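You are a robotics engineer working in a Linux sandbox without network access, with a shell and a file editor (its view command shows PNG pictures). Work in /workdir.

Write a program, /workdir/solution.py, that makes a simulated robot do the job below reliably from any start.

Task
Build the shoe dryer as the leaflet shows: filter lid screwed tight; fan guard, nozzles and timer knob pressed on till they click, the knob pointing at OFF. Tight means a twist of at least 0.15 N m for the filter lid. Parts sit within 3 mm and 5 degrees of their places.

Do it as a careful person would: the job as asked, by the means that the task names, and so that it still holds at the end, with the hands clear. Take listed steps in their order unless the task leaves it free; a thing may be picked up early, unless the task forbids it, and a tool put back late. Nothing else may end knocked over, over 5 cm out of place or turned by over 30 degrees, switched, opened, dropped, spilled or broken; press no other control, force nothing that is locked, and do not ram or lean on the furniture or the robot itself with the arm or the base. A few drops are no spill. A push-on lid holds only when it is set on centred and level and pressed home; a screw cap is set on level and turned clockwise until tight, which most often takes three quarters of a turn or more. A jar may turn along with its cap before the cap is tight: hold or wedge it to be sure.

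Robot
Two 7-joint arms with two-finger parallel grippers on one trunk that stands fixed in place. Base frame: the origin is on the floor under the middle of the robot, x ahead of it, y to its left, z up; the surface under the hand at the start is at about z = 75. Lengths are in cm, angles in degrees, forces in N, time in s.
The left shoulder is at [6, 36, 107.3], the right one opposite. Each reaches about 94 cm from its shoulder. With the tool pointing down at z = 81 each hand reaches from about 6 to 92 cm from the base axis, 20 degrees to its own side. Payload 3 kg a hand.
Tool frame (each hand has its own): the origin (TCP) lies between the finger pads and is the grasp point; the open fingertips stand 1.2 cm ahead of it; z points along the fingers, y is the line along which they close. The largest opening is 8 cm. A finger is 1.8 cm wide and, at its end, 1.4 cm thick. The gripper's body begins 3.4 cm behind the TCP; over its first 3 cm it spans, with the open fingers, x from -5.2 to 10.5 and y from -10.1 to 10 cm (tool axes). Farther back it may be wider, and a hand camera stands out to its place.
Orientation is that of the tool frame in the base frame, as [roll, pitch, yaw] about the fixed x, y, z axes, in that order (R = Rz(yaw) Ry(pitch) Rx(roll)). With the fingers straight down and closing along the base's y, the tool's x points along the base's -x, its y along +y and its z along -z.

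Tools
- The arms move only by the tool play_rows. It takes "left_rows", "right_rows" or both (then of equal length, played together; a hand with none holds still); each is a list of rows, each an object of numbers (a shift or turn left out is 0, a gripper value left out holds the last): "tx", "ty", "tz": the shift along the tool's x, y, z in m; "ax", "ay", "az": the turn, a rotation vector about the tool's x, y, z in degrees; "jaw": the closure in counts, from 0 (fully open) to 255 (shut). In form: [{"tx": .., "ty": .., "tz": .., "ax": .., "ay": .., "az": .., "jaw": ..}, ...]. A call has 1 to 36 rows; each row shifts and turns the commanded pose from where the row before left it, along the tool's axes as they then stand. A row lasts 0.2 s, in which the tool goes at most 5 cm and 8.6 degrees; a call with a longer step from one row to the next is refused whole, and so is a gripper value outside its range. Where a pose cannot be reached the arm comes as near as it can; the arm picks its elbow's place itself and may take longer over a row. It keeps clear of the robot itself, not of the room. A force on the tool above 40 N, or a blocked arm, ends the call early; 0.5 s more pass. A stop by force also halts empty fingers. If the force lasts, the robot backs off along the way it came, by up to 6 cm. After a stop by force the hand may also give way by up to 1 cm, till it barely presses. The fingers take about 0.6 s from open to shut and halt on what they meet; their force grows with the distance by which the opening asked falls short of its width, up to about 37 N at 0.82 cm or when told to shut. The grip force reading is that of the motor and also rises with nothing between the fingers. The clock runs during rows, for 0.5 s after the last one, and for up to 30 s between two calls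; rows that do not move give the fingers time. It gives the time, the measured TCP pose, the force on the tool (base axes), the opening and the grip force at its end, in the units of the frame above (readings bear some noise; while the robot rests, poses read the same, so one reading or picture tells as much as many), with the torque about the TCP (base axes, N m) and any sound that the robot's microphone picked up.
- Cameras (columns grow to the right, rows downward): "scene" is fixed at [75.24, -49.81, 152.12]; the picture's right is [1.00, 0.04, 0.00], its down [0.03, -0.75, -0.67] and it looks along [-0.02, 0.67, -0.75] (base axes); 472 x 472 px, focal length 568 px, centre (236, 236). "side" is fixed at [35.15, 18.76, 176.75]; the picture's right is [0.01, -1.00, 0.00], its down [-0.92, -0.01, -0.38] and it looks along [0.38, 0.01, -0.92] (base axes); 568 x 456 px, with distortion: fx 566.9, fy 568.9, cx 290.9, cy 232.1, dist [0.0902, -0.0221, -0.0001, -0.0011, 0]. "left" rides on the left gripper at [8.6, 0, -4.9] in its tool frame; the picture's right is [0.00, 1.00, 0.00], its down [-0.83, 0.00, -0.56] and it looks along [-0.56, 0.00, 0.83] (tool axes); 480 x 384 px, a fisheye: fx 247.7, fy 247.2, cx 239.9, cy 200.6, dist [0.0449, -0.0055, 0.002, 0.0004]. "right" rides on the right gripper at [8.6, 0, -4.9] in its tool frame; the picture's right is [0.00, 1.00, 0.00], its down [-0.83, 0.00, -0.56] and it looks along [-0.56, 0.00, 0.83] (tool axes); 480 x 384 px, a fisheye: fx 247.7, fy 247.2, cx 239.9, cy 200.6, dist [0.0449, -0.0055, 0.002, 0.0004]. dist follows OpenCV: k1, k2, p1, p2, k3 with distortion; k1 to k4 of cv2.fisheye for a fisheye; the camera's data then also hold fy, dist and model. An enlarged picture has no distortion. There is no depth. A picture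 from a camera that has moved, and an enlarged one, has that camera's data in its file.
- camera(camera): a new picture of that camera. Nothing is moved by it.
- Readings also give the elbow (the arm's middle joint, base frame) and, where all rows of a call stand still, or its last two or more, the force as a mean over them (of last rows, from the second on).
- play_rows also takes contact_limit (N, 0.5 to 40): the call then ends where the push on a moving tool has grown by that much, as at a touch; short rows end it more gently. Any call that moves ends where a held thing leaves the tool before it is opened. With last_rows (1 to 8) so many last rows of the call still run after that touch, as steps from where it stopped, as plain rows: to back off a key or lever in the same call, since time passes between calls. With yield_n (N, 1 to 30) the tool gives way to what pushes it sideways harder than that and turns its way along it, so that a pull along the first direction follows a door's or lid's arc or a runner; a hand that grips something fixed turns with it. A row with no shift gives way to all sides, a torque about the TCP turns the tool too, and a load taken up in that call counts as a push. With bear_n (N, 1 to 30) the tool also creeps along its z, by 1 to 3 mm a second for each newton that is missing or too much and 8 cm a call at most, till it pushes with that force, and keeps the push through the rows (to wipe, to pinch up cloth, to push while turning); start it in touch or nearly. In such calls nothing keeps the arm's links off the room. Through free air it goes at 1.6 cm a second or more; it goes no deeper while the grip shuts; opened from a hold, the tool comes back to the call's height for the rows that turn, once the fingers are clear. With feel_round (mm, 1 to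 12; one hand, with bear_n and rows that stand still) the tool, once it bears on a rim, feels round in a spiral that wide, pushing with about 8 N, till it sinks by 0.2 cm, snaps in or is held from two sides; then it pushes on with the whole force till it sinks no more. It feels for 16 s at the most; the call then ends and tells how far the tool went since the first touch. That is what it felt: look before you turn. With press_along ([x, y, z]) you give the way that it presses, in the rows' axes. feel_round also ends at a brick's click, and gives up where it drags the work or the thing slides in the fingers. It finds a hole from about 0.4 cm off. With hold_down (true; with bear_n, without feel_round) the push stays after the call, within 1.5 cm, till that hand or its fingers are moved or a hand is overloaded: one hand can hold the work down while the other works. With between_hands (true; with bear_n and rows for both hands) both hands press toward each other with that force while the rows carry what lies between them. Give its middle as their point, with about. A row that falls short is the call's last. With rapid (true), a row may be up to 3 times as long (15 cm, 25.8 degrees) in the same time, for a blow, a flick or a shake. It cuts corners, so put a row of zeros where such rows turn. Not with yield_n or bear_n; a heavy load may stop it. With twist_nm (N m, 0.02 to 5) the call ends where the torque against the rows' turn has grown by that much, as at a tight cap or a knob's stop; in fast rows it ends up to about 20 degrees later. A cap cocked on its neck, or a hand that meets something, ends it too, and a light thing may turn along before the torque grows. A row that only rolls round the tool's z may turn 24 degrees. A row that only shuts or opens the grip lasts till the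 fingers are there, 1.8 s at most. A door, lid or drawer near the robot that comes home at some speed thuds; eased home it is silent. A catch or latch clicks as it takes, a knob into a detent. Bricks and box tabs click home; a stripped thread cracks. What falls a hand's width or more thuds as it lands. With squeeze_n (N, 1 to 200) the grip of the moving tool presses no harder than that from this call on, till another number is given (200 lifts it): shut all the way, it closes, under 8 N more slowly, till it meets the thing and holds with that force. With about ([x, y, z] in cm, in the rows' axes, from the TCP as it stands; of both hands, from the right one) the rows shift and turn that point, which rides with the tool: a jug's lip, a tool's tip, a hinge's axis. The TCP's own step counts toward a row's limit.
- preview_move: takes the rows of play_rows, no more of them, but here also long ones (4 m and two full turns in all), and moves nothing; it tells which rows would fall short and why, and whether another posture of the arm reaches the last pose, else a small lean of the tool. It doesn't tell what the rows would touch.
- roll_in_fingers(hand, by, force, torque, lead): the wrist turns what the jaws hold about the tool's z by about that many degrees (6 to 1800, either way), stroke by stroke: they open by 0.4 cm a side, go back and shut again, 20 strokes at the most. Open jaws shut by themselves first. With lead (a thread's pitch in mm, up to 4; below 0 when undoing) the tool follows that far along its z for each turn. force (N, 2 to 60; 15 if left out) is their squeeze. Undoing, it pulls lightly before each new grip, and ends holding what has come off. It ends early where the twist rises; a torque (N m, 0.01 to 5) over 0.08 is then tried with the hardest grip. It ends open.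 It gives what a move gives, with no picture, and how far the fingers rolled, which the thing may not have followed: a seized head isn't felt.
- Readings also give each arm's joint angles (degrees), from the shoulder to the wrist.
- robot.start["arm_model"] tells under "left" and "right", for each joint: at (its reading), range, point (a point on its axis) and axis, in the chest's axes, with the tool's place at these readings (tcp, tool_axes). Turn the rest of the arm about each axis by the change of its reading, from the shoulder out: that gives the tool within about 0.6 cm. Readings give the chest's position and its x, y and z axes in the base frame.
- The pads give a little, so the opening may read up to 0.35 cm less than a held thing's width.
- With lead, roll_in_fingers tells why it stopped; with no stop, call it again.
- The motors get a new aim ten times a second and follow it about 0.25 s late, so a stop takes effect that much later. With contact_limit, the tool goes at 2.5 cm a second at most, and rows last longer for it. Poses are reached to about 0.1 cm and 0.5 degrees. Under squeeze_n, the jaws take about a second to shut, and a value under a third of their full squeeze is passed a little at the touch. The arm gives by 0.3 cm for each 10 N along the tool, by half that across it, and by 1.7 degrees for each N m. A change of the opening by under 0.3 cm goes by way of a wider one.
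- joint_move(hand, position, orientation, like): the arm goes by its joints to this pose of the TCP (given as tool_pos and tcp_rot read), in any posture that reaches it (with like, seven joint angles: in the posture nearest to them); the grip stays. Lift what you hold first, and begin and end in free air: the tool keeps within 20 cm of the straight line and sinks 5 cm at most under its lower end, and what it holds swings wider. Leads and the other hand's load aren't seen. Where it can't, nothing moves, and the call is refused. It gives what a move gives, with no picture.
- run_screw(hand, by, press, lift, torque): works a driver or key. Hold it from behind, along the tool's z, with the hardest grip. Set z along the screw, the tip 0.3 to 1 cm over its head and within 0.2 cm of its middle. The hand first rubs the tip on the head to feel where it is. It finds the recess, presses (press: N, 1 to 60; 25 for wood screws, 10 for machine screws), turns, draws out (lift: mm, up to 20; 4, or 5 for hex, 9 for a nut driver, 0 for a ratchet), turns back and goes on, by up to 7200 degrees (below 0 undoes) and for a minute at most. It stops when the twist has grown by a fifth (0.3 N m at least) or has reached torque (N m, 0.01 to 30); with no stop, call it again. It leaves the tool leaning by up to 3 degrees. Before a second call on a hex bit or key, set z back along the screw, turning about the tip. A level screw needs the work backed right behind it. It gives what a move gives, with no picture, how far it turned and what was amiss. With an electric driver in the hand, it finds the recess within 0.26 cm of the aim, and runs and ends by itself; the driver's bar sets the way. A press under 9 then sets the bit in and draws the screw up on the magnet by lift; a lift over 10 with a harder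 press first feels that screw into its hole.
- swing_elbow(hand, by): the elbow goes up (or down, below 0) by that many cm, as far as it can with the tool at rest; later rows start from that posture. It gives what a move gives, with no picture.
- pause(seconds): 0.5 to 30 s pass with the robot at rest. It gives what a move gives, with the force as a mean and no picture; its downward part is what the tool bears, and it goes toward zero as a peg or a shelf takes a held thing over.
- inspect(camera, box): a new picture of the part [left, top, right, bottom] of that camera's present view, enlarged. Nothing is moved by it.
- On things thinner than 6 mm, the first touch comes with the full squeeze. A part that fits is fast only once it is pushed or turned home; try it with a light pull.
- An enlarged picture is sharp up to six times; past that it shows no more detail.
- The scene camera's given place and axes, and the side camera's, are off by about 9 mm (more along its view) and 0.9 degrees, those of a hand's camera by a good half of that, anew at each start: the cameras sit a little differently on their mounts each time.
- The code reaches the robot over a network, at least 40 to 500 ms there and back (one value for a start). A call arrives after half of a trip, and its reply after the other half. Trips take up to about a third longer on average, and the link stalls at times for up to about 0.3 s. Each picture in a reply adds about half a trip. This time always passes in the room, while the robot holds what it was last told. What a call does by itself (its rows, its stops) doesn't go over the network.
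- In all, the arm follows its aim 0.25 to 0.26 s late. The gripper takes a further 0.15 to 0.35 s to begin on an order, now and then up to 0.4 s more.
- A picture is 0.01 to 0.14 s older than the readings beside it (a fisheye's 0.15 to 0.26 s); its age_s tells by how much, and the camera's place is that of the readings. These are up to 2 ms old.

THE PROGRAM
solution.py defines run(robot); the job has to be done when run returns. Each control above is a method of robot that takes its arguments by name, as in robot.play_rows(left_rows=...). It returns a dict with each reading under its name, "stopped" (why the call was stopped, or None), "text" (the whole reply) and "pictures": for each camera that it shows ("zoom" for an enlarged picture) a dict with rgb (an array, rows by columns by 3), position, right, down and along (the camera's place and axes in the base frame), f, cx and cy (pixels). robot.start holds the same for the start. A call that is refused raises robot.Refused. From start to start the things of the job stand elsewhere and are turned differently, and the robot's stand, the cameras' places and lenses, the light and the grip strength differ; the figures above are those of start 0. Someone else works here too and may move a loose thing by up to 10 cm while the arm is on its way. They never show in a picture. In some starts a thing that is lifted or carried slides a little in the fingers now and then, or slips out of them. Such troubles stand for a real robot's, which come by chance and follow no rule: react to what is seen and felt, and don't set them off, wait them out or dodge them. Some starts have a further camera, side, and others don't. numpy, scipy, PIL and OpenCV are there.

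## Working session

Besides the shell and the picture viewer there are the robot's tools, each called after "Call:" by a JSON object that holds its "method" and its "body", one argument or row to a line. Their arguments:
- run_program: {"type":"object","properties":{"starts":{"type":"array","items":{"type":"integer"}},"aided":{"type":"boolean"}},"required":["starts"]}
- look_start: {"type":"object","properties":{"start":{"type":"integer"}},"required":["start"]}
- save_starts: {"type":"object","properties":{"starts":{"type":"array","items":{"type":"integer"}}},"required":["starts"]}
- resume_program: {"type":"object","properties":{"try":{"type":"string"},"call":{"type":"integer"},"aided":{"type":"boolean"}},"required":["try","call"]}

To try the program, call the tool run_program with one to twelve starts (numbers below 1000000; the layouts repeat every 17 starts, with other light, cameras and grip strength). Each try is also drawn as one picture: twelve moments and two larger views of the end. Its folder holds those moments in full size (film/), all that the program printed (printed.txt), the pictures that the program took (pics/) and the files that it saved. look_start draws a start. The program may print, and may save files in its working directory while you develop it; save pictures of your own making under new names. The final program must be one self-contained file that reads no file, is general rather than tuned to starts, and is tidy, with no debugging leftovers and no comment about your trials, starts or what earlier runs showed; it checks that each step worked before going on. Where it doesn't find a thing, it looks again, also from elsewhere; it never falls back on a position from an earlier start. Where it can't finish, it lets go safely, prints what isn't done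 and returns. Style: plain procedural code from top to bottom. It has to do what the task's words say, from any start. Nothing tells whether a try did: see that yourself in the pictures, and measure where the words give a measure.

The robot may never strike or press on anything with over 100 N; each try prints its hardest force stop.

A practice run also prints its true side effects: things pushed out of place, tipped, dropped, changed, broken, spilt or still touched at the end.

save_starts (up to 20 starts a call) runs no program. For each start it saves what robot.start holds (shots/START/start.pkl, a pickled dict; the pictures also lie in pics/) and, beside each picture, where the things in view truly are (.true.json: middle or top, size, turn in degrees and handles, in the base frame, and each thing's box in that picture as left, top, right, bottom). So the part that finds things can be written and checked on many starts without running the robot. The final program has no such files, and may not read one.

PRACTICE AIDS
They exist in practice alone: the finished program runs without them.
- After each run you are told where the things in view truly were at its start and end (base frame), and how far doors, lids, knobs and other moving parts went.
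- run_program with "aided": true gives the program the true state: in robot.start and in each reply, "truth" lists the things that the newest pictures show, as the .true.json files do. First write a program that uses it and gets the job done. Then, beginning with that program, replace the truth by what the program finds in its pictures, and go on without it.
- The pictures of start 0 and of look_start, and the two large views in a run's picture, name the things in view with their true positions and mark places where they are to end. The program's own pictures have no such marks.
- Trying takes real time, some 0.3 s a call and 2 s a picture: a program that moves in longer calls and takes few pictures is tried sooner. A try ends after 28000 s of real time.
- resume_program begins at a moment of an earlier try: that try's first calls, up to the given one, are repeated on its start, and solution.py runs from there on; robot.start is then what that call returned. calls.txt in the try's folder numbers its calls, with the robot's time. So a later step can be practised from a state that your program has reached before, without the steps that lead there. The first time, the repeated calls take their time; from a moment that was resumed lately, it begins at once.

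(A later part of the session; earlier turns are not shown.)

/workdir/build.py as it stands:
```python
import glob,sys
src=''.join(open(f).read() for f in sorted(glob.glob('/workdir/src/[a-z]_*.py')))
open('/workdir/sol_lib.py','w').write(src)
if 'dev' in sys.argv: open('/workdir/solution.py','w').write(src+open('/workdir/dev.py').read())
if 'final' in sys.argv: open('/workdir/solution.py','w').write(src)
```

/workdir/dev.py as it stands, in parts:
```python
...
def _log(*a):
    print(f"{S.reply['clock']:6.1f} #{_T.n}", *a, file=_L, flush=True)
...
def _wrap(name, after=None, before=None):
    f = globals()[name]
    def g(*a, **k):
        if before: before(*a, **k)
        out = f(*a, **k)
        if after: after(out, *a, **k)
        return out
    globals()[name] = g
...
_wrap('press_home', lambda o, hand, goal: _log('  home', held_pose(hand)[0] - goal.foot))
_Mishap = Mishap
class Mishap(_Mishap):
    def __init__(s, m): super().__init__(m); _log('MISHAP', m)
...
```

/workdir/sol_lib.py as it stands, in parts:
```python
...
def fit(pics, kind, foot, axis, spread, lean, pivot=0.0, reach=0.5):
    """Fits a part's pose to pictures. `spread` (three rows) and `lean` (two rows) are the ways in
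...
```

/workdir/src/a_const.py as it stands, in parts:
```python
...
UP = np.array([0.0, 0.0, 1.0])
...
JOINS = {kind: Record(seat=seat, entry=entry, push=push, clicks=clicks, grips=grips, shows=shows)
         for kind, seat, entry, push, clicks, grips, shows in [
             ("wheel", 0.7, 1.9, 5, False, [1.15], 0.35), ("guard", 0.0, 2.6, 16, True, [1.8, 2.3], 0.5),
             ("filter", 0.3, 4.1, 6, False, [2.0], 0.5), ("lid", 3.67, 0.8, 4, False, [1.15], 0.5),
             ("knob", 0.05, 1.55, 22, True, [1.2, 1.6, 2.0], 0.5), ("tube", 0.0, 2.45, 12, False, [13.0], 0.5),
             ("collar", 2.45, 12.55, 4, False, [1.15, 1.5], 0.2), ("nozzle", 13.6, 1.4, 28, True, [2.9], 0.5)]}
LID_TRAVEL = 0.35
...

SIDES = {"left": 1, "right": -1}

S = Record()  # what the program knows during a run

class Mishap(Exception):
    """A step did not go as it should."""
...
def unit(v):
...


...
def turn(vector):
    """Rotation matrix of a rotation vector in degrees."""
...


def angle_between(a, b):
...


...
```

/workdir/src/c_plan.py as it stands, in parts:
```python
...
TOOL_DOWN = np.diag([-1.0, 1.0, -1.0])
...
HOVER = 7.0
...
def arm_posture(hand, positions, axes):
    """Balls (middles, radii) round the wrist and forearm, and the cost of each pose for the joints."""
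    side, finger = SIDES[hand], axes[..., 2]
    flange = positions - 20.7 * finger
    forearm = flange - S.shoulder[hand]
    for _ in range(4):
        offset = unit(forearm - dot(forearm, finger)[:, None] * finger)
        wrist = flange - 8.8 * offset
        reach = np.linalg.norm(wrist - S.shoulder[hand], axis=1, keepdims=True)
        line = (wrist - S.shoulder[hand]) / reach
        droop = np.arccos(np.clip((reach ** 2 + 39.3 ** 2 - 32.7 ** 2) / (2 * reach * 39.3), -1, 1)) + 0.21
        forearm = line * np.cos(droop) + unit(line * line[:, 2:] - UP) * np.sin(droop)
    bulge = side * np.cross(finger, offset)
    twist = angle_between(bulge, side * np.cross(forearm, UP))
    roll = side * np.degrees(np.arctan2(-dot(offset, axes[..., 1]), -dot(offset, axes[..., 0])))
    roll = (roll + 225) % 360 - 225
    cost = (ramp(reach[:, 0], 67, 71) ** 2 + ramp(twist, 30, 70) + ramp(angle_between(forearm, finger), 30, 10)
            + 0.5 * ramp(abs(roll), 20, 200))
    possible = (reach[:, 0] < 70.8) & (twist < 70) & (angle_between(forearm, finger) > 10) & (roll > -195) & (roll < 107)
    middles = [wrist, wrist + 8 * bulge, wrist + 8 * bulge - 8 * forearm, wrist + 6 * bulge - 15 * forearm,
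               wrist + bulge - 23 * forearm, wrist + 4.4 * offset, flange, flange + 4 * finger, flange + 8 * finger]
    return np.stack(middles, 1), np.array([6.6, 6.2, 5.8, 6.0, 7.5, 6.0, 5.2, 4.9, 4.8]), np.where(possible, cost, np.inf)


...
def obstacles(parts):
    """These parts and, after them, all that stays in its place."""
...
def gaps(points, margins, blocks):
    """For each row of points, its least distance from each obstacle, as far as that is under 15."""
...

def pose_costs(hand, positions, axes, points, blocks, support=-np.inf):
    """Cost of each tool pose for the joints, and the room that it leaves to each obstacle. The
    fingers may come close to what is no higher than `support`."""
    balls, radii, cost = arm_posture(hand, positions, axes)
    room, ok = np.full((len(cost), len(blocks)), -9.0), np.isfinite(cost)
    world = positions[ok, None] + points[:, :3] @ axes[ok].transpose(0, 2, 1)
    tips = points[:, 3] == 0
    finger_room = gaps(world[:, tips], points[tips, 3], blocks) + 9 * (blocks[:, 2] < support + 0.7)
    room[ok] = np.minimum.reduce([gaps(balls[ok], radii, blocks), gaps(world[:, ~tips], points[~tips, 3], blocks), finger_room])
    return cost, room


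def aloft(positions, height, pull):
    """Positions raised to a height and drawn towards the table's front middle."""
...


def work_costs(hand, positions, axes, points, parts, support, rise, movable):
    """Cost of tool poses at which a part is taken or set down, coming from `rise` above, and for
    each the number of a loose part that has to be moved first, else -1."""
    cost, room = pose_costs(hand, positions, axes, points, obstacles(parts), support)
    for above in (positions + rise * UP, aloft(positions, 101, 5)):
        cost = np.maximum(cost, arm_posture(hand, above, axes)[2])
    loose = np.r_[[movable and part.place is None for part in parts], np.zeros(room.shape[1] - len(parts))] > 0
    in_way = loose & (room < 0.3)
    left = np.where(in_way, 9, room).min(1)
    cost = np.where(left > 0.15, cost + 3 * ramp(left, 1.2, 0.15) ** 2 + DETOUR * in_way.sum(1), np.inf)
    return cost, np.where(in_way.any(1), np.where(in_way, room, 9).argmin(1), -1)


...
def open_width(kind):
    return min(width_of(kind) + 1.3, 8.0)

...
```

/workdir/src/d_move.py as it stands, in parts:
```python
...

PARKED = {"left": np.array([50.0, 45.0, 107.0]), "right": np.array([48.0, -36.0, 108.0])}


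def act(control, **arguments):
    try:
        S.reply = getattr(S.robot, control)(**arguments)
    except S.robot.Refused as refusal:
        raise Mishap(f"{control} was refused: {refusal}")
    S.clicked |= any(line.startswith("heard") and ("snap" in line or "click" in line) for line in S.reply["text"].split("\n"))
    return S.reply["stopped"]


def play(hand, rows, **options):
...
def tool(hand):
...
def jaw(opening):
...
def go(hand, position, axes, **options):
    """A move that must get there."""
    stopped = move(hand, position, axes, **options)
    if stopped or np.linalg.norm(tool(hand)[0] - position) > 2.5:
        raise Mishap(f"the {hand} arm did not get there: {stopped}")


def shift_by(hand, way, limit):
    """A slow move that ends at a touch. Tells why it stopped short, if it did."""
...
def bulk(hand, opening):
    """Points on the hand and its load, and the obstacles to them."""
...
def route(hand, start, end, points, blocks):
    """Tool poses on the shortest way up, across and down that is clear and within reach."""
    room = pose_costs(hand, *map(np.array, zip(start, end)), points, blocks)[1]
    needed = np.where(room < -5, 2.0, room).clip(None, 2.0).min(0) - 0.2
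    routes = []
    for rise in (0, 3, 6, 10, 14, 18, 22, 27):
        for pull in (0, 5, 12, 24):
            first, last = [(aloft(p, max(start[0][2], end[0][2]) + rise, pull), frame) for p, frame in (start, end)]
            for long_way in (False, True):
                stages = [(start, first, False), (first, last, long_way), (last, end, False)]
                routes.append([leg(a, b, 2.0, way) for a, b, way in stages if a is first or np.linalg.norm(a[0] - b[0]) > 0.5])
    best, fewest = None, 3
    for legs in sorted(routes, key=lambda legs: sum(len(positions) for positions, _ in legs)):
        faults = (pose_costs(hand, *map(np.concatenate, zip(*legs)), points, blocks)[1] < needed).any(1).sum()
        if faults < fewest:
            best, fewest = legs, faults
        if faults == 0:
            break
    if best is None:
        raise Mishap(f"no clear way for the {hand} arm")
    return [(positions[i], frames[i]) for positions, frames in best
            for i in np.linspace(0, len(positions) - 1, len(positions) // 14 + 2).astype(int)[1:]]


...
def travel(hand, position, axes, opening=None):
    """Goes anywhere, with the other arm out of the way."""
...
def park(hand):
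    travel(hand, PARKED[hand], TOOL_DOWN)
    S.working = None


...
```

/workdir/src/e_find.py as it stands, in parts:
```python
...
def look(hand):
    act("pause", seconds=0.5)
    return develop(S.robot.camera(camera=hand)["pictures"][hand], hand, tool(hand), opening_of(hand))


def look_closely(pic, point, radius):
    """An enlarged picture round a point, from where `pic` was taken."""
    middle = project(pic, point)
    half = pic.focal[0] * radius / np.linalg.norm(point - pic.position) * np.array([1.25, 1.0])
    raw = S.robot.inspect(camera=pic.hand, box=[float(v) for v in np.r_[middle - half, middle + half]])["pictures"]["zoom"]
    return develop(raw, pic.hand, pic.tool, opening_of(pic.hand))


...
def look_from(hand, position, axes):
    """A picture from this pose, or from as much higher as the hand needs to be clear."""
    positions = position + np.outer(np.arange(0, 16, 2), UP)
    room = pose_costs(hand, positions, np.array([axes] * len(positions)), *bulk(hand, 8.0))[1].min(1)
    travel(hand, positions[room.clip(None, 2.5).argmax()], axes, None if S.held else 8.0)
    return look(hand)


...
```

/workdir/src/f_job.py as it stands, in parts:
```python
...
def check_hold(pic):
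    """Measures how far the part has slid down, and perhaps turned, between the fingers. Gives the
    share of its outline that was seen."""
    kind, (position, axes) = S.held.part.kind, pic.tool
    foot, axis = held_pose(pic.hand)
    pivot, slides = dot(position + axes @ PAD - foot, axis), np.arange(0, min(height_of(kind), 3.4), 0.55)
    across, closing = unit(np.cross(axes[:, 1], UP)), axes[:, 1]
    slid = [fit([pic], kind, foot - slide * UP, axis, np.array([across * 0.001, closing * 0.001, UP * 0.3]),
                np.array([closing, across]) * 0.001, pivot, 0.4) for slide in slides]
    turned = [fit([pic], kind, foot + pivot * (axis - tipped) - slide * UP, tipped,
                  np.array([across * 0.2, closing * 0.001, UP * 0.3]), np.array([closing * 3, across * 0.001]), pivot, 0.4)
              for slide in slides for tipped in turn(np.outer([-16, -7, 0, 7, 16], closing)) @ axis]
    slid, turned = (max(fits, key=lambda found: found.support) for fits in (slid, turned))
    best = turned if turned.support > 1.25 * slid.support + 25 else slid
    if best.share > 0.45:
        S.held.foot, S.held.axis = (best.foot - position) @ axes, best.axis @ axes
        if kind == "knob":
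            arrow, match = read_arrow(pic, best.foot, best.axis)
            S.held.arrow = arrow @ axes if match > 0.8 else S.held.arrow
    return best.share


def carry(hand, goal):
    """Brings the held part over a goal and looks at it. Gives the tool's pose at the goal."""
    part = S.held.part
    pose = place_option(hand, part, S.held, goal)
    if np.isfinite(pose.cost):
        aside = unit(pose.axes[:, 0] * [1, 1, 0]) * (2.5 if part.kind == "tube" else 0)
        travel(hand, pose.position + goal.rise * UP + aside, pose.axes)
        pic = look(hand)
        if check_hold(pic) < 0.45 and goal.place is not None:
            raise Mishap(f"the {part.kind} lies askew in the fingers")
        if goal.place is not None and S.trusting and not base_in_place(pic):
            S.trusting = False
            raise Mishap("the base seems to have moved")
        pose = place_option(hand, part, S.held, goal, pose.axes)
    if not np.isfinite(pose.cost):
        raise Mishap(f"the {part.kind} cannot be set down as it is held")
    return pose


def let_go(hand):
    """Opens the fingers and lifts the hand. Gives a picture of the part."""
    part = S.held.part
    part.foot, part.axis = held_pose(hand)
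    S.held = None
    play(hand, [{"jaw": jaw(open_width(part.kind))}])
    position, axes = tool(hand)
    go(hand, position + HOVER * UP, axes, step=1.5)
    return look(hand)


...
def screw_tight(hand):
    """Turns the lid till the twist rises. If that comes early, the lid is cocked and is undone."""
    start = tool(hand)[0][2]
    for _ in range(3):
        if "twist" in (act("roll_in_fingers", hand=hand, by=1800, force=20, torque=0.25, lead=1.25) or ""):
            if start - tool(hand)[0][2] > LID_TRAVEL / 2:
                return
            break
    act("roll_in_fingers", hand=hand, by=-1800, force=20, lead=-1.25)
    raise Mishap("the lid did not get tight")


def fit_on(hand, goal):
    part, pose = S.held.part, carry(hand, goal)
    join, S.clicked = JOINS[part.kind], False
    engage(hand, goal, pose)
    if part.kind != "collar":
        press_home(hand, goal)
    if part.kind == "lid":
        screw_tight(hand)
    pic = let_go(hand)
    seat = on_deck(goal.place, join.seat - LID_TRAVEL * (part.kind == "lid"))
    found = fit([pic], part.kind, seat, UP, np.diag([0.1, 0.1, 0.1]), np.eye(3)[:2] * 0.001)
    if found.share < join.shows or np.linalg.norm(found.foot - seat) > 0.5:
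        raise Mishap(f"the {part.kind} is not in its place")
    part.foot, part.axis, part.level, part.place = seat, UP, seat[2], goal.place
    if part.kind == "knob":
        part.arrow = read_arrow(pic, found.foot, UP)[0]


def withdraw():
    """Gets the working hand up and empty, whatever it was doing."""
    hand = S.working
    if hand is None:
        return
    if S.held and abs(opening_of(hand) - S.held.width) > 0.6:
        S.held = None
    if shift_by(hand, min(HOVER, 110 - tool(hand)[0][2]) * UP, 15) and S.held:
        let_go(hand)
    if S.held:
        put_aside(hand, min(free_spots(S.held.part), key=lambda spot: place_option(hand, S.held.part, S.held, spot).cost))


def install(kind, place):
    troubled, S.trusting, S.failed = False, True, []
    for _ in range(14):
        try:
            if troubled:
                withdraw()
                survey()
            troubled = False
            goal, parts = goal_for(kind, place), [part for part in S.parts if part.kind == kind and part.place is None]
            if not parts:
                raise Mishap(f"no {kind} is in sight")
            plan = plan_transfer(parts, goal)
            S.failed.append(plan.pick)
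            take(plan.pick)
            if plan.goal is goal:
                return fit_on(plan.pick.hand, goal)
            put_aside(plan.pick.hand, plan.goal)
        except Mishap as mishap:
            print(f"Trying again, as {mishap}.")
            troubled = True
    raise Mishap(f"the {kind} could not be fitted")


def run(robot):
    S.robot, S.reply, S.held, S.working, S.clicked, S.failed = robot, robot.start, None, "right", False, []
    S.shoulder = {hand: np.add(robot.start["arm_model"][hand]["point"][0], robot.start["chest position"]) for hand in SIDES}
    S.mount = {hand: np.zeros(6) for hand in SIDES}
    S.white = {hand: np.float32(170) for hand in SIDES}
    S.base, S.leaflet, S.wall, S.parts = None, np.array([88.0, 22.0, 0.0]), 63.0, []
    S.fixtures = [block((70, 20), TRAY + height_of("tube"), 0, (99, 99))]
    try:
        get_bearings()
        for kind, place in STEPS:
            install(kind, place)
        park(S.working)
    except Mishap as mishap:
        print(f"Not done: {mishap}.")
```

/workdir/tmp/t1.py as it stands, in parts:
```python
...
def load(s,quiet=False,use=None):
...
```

```bash
cd /workdir; cp -r src tmp/src_v2; python3 - <<'E'
import re
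def sub(f,a,b):
    p='/workdir/src/'+f; s=open(p).read(); assert s.count(a)==1,(f,a,s.count(a)); open(p,'w').write(s.replace(a,b))
sub('a_const.py','("filter", 0.3, 4.1, 6, False, [2.0], 0.5)','("filter", 0.3, 4.1, 6, False, [2.0], 0.25)')
sub('a_const.py','SIDES = {"left": 1, "right": -1}\n','SIDES = {"left": 1, "right": -1}\nPARKED = {1: np.array([44.0, 46.0, 108.0]), -1: np.array([44.0, -36.0, 108.0])}\n')
sub('d_move.py','PARKED = {"left": np.array([50.0, 45.0, 107.0]), "right": np.array([48.0, -36.0, 108.0])}\n\n\n','')
sub('d_move.py','travel(hand, PARKED[hand], TOOL_DOWN)','travel(hand, PARKED[SIDES[hand]], TOOL_DOWN)')
sub('c_plan.py','''    possible = (reach[:, 0] < 70.8) & (twist < 70) & (angle_between(forearm, finger) > 10) & (roll > -195) & (roll < 107)
    middles = [wrist, wrist + 8 * bulge, wrist + 8 * bulge - 8 * forearm, wrist + 6 * bulge - 15 * forearm,
               wrist + bulge - 23 * forearm, wrist + 4.4 * offset, flange, flange + 4 * finger, flange + 8 * finger]
    return np.stack(middles, 1), np.array([6.6, 6.2, 5.8, 6.0, 7.5, 6.0, 5.2, 4.9, 4.8]), np.where(possible, cost, np.inf)
''','''    middles = np.stack([wrist, wrist + 8 * bulge, wrist + 8 * bulge - 8 * forearm, wrist + 6 * bulge - 15 * forearm,
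                        wrist + bulge - 23 * forearm, wrist + 4.4 * offset, flange, flange + 4 * finger, flange + 8 * finger], 1)
    beyond = middles - PARKED[-side]
    possible = ((reach[:, 0] < 70.8) & (twist < 70) & (angle_between(forearm, finger) > 10) & (roll > -195) & (roll < 107)
                & ((beyond[..., 0] > 18) | (side * beyond[..., 1] > 22)).all(1))
    return middles, np.array([6.6, 6.2, 5.8, 6.0, 7.5, 6.0, 5.2, 4.9, 4.8]), np.where(possible, cost, np.inf)
''')
sub('c_plan.py','''def pose_costs(hand, positions, axes, points, blocks, support=-np.inf):
    """Cost of each tool pose for the joints, and the room that it leaves to each obstacle. The
    fingers may come close to what is no higher than `support`."""
    balls, radii, cost = arm_posture(hand, positions, axes)
    room, ok = np.full((len(cost), len(blocks)), -9.0), np.isfinite(cost)
    world = positions[ok, None] + points[:, :3] @ axes[ok].transpose(0, 2, 1)
    tips = points[:, 3] == 0
    finger_room = gaps(world[:, tips], points[tips, 3], blocks) + 9 * (blocks[:, 2] < support + 0.7)
    room[ok] = np.minimum.reduce([gaps(balls[ok], radii, blocks), gaps(world[:, ~tips], points[~tips, 3], blocks), finger_room])
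    return cost, room
''','''def room_round(hand, positions, axes, points, blocks, support=-np.inf):
    """The room that each tool pose leaves to each obstacle. The fingers may come close to what is
    no higher than `support`."""
    balls, radii, _ = arm_posture(hand, positions, axes)
    world, tips = positions[:, None] + points[:, :3] @ axes.transpose(0, 2, 1), points[:, 3] == 0
    finger_room = gaps(world[:, tips], points[tips, 3], blocks) + 9 * (blocks[:, 2] < support + 0.7)
    return np.minimum.reduce([gaps(balls, radii, blocks), gaps(world[:, ~tips], points[~tips, 3], blocks), finger_room])
''')
sub('c_plan.py','''    cost, room = pose_costs(hand, positions, axes, points, obstacles(parts), support)
    for above in (positions + rise * UP, aloft(positions, 101, 5)):
        cost = np.maximum(cost, arm_posture(hand, above, axes)[2])
''','''    cost = np.max([arm_posture(hand, at, axes)[2] for at in (positions, positions + rise * UP, aloft(positions, 101, 5))], 0)
    blocks, possible = obstacles(parts), np.isfinite(cost)
    room = np.zeros((len(cost), len(blocks)))
    room[possible] = room_round(hand, positions[possible], axes[possible], points, blocks, support)
''')
sub('d_move.py','''    """Tool poses on the shortest way up, across and down that is clear and within reach."""
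    room = pose_costs(hand, *map(np.array, zip(start, end)), points, blocks)[1]
    needed = np.where(room < -5, 2.0, room).clip(None, 2.0).min(0) - 0.2
''','''    """Tool poses on the shortest way up, across and down that is clear and within reach."""
    needed = room_round(hand, *map(np.array, zip(start, end)), points, blocks).clip(None, 2.0).min(0) - 0.2
''')
sub('d_move.py','''        faults = (pose_costs(hand, *map(np.concatenate, zip(*legs)), points, blocks)[1] < needed).any(1).sum()
''','''        poses = [np.concatenate(column) for column in zip(*legs)]
        awkward = np.isinf(arm_posture(hand, *poses)[2])
        faults = np.where(np.cumprod(awkward), 0.1, awkward).sum()
        if faults < fewest:
            faults += (room_round(hand, *poses, points, blocks) < needed).any(1).sum()
''')
sub('d_move.py','''    if stopped or np.linalg.norm(tool(hand)[0] - position) > 2.5:
''','''    if stopped or np.linalg.norm(tool(hand)[0] - position) > 2.5 or angle_between(tool(hand)[1].T, axes.T).max() > 12:
''')
sub('d_move.py','''def act(control, **arguments):
    try:
        S.reply = getattr(S.robot, control)(**arguments)
    except S.robot.Refused as refusal:
        raise Mishap(f"{control} was refused: {refusal}")
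''','''def call(control, **arguments):
    try:
        return getattr(S.robot, control)(**arguments)
    except S.robot.Refused as refusal:
        raise Mishap(f"{control} was refused: {refusal}")


def act(control, **arguments):
    S.reply = call(control, **arguments)
''')
sub('e_find.py','S.robot.camera(camera=hand)["pictures"]','call("camera", camera=hand)["pictures"]')
sub('e_find.py','''    raw = S.robot.inspect(camera=pic.hand, box=[float(v) for v in np.r_[middle - half, middle + half]])["pictures"]["zoom"]
''','''    middle = np.clip(middle, half + 1, pic.layers.shape[1::-1] - half - 1)
    raw = call("inspect", camera=pic.hand, box=[float(v) for v in np.r_[middle - half, middle + half]])["pictures"]["zoom"]
''')
sub('e_find.py','''    room = pose_costs(hand, positions, np.array([axes] * len(positions)), *bulk(hand, 8.0))[1].min(1)
''','''    frames = np.array([axes] * len(positions))
    room = room_round(hand, positions, frames, *bulk(hand, 8.0)).min(1) - 9 * np.isinf(arm_posture(hand, positions, frames)[2])
''')
sub('f_job.py','''    across, closing = unit(np.cross(axes[:, 1], UP)), axes[:, 1]
    slid = [fit([pic], kind, foot - slide * UP, axis, np.array([across * 0.001, closing * 0.001, UP * 0.3]),
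                np.array([closing, across]) * 0.001, pivot, 0.4) for slide in slides]
    turned = [fit([pic], kind, foot + pivot * (axis - tipped) - slide * UP, tipped,
                  np.array([across * 0.2, closing * 0.001, UP * 0.3]), np.array([closing * 3, across * 0.001]), pivot, 0.4)
              for slide in slides for tipped in turn(np.outer([-16, -7, 0, 7, 16], closing)) @ axis]
    slid, turned = (max(fits, key=lambda found: found.support) for fits in (slid, turned))
    best = turned if turned.support > 1.25 * slid.support + 25 else slid
''','''    across, closing, best = unit(np.cross(axes[:, 1], UP)), axes[:, 1], None
    for shift, lean, tips in ((0.001, 0.001, [0]), (0.2, 0.001, [0]), (0.2, 3, [-25, -16, -7, 0, 7, 16, 25])):
        found = max((fit([pic], kind, foot + pivot * (axis - tipped) - slide * UP, tipped,
                         np.array([across * shift, closing * 0.001, UP * 0.3]), np.array([closing * lean, across * 0.001]), pivot, 0.4)
                     for slide in slides for tipped in turn(np.outer(tips, closing)) @ axis), key=lambda found: found.support)
        telling = lean < 1 or kind == "tube" or angle_between(found.axis, axis) > 8
        if best is None or telling and found.support > best.support + 0.25 * abs(best.support) + 25:
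            best = found
''')
sub('f_job.py','''    start = tool(hand)[0][2]
    for _ in range(3):
        if "twist" in (act("roll_in_fingers", hand=hand, by=1800, force=20, torque=0.25, lead=1.25) or ""):
            if start - tool(hand)[0][2] > LID_TRAVEL / 2:
                return
            break
    act("roll_in_fingers", hand=hand, by=-1800, force=20, lead=-1.25)
    raise Mishap("the lid did not get tight")
''','''    wrist, rolled, tight = S.reply[hand + "_joint angles"][6], 0, False
    while not tight and rolled < 2500:
        tight = "twist" in (act("roll_in_fingers", hand=hand, by=1800, force=20, torque=0.25, lead=1.25) or "")
        rolled += S.reply["fingers rolled"] + 1
    if not tight or rolled < 600:
        act("roll_in_fingers", hand=hand, by=-1800, force=20, lead=-1.25)
    play(hand, [{"jaw": jaw(7)}])
    play(hand, [{"az": (wrist - S.reply[hand + "_joint angles"][6]) / 15}] * 15)
    if not tight or rolled < 600:
        raise Mishap("the lid did not get tight")
''')
sub('f_job.py','''    if shift_by(hand, min(HOVER, 110 - tool(hand)[0][2]) * UP, 15) and S.held:
        let_go(hand)
''','''    if shift_by(hand, min(HOVER, 110 - tool(hand)[0][2]) * UP, 15) and S.held and S.engaged:
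        let_go(hand)
    S.engaged = False
''')
sub('f_job.py','''    join, S.clicked = JOINS[part.kind], False
''','''    join, S.clicked, S.engaged = JOINS[part.kind], False, True
''')
sub('f_job.py','''    S.held = None
    play(hand, [{"jaw": jaw(open_width(part.kind))}])
''','''    S.held, S.engaged = None, False
    play(hand, [{"jaw": jaw(open_width(part.kind))}])
''')
sub('f_job.py','''None, "right", False, []
''','''None, "right", False, []
    S.engaged = False
''')
sub('f_job.py','''        if check_hold(pic) < 0.45 and goal.place is not None:
''','''        if check_hold(pic) < 0.45 and goal.place is not None:
''')
E
grep -n "pose_costs\|PARKED" src/*.py dev.py tmp/dry.py; grep -n "az" e*.py | head -5; python3 - <<'E'
import pickle,numpy as np
st=pickle.load(open('/workdir/shots/0/start.pkl','rb'))
for h in ('left','right'):
    m=st['arm_model'][h]; print(h,np.round(m['axis'][6],2), np.round(m['tool_axes'],2))
E
```

```text
src/a_const.py:57:PARKED = {1: np.array([44.0, 46.0, 108.0]), -1: np.array([44.0, -36.0, 108.0])}
src/c_plan.py:48:    beyond = middles - PARKED[-side]
src/d_move.py:143:    travel(hand, PARKED[SIDES[hand]], TOOL_DOWN)
tmp/dry.py:10:        o=S.working; S.working=None; way(o,(PARKED[o],TOOL_DOWN),opening); S.reply={hand+'_opening':opening}
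tmp/dry.py:18:    layout(s); t0=time.time(); out=[]; POSE.update({h:(PARKED[h],TOOL_DOWN) for h in SIDES})
e4.py:33:        r=play(h,[{'az':9}]*5,'turn',bear_n=5,twist_nm=0.25)
e5.py:12:    for k in range(3): play(h,[{'az':3}]*5,'turn',twist_nm=0.25)
left [ 0. -0.  1.] [[-1.  0.  0.]
 [ 0.  1.  0.]
 [-0.  0. -1.]]
right [ 0.  0. -1.] [[-1.  0.  0.]
 [ 0.  1.  0.]
 [ 0.  0. -1.]]
```

```bash
cd /workdir; python3 - <<'E'
def sub(p,a,b):
    p='/workdir/'+p; s=open(p).read(); assert s.count(a)==1,(p,a,s.count(a)); open(p,'w').write(s.replace(a,b))
sub('src/f_job.py','(wrist - S.reply[hand + "_joint angles"][6]) / 15','SIDES[hand] * (S.reply[hand + "_joint angles"][6] - wrist) / 15')
sub('src/f_job.py','for _ in range(14):','for _ in range(7):')
sub('tmp/dry.py','(PARKED[o],TOOL_DOWN)','(PARKED[SIDES[o]],TOOL_DOWN)')
sub('tmp/dry.py','(PARKED[h],TOOL_DOWN)','(PARKED[SIDES[h]],TOOL_DOWN)')
sub('dev.py','''_Mishap = Mishap
''','''_wrap('find_parts', lambda o, pics: _log('  TILTED', [(t['name'], t['centre'], t['tilt']) for t in _T.truth if t.get('tilt', 0) > 8 and t['name'] in _NM]))
_Mishap = Mishap
''')
s=open('/workdir/dev.py').read()
open('/workdir/dev_stat.py','w').write(s+'''
_install = install
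def install(kind, place):
    try: _install(kind, place)
    except _Mishap as m:
        _log('SKIP', kind, m); _T.skips = getattr(_T, 'skips', 0) + 1
        if _T.skips > 1: raise
        withdraw()
''')
E
python3 build.py; export OMP_NUM_THREADS=1; cd tmp; (timeout 550 python3 dry.py 0 1 2 3 4 5 6 7 8 > o1.txt 2>&1 &) ; timeout 550 python3 dry.py 9 10 11 12 13 14 15 16 > o2.txt 2>&1; sleep 20; cat o1.txt o2.txt
```

```text
0 li> r48/0:0.4|tu> r168/-30:1.3|tu> r12/24:0.8|kn> r-110/-42:6.9|no> r48/-6:0.0|co> r-78/-12:1.1 35
1 co> r138/-18:1.3|tu> r156/-30:1.2|kn> r65/30:5.6|tu> r12/18:0.5|no> l-36/0:0.0|co> r90/12:1.0 31
2 kn> l150/-24:3.8 35
3 li> l-6/6:0.5|kn l79/-6:4.2|no> l-54/-30:0.9 28
4 kn l139/-12:5.5|co l-132/-18:3.4 13
5  18
6 tu> r48/18:1.0|co> r132/-18:0.8|kn r60/30:3.8|co> r42/0:3.1 16
9 tu> r42/12:0.3|no> l48/-12:0.2 28
10 kn l-57/30:6.3|no> l-48/-6:0.0|co l-132/-30:4.0 16
11 li> l-12/6:0.3|kn> r140/-24:4.2 36
12 li> r36/0:1.0|kn r-40/24:4.1 31
13 tu> r48/12:0.5|no> l114/6:1.3 18
14 kn l146/-36:8.6|tu l-42/42:3.3 13
15 kn l140/-18:4.1|no> l42/-12:0.1 15
16 no> l-48/-30:1.4 11
```

```bash
cd /workdir; cat tmp/o1.txt | tail -3; python3 build.py; cat sol_lib.py dev_stat.py > solution.py; python3 -m pyflakes sol_lib.py 2>&1 | head; python3 -c "import ast;ast.parse(open('/workdir/solution.py').read())"
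```

```text
6 tu> r48/18:1.0|co> r132/-18:0.8|kn r60/30:3.8|co> r42/0:3.1 16
7 li> l-6/6:0.4|tu> r48/12:0.4|kn> r66/12:1.1 25
8 li> r42/0:0.4|tu> r162/-30:1.3|tu> r12/18:0.7|kn> r-116/-42:7.2|no> l48/-12:0.2|co> r144/-12:0.6 21
python3.13: No module named pyflakes
```

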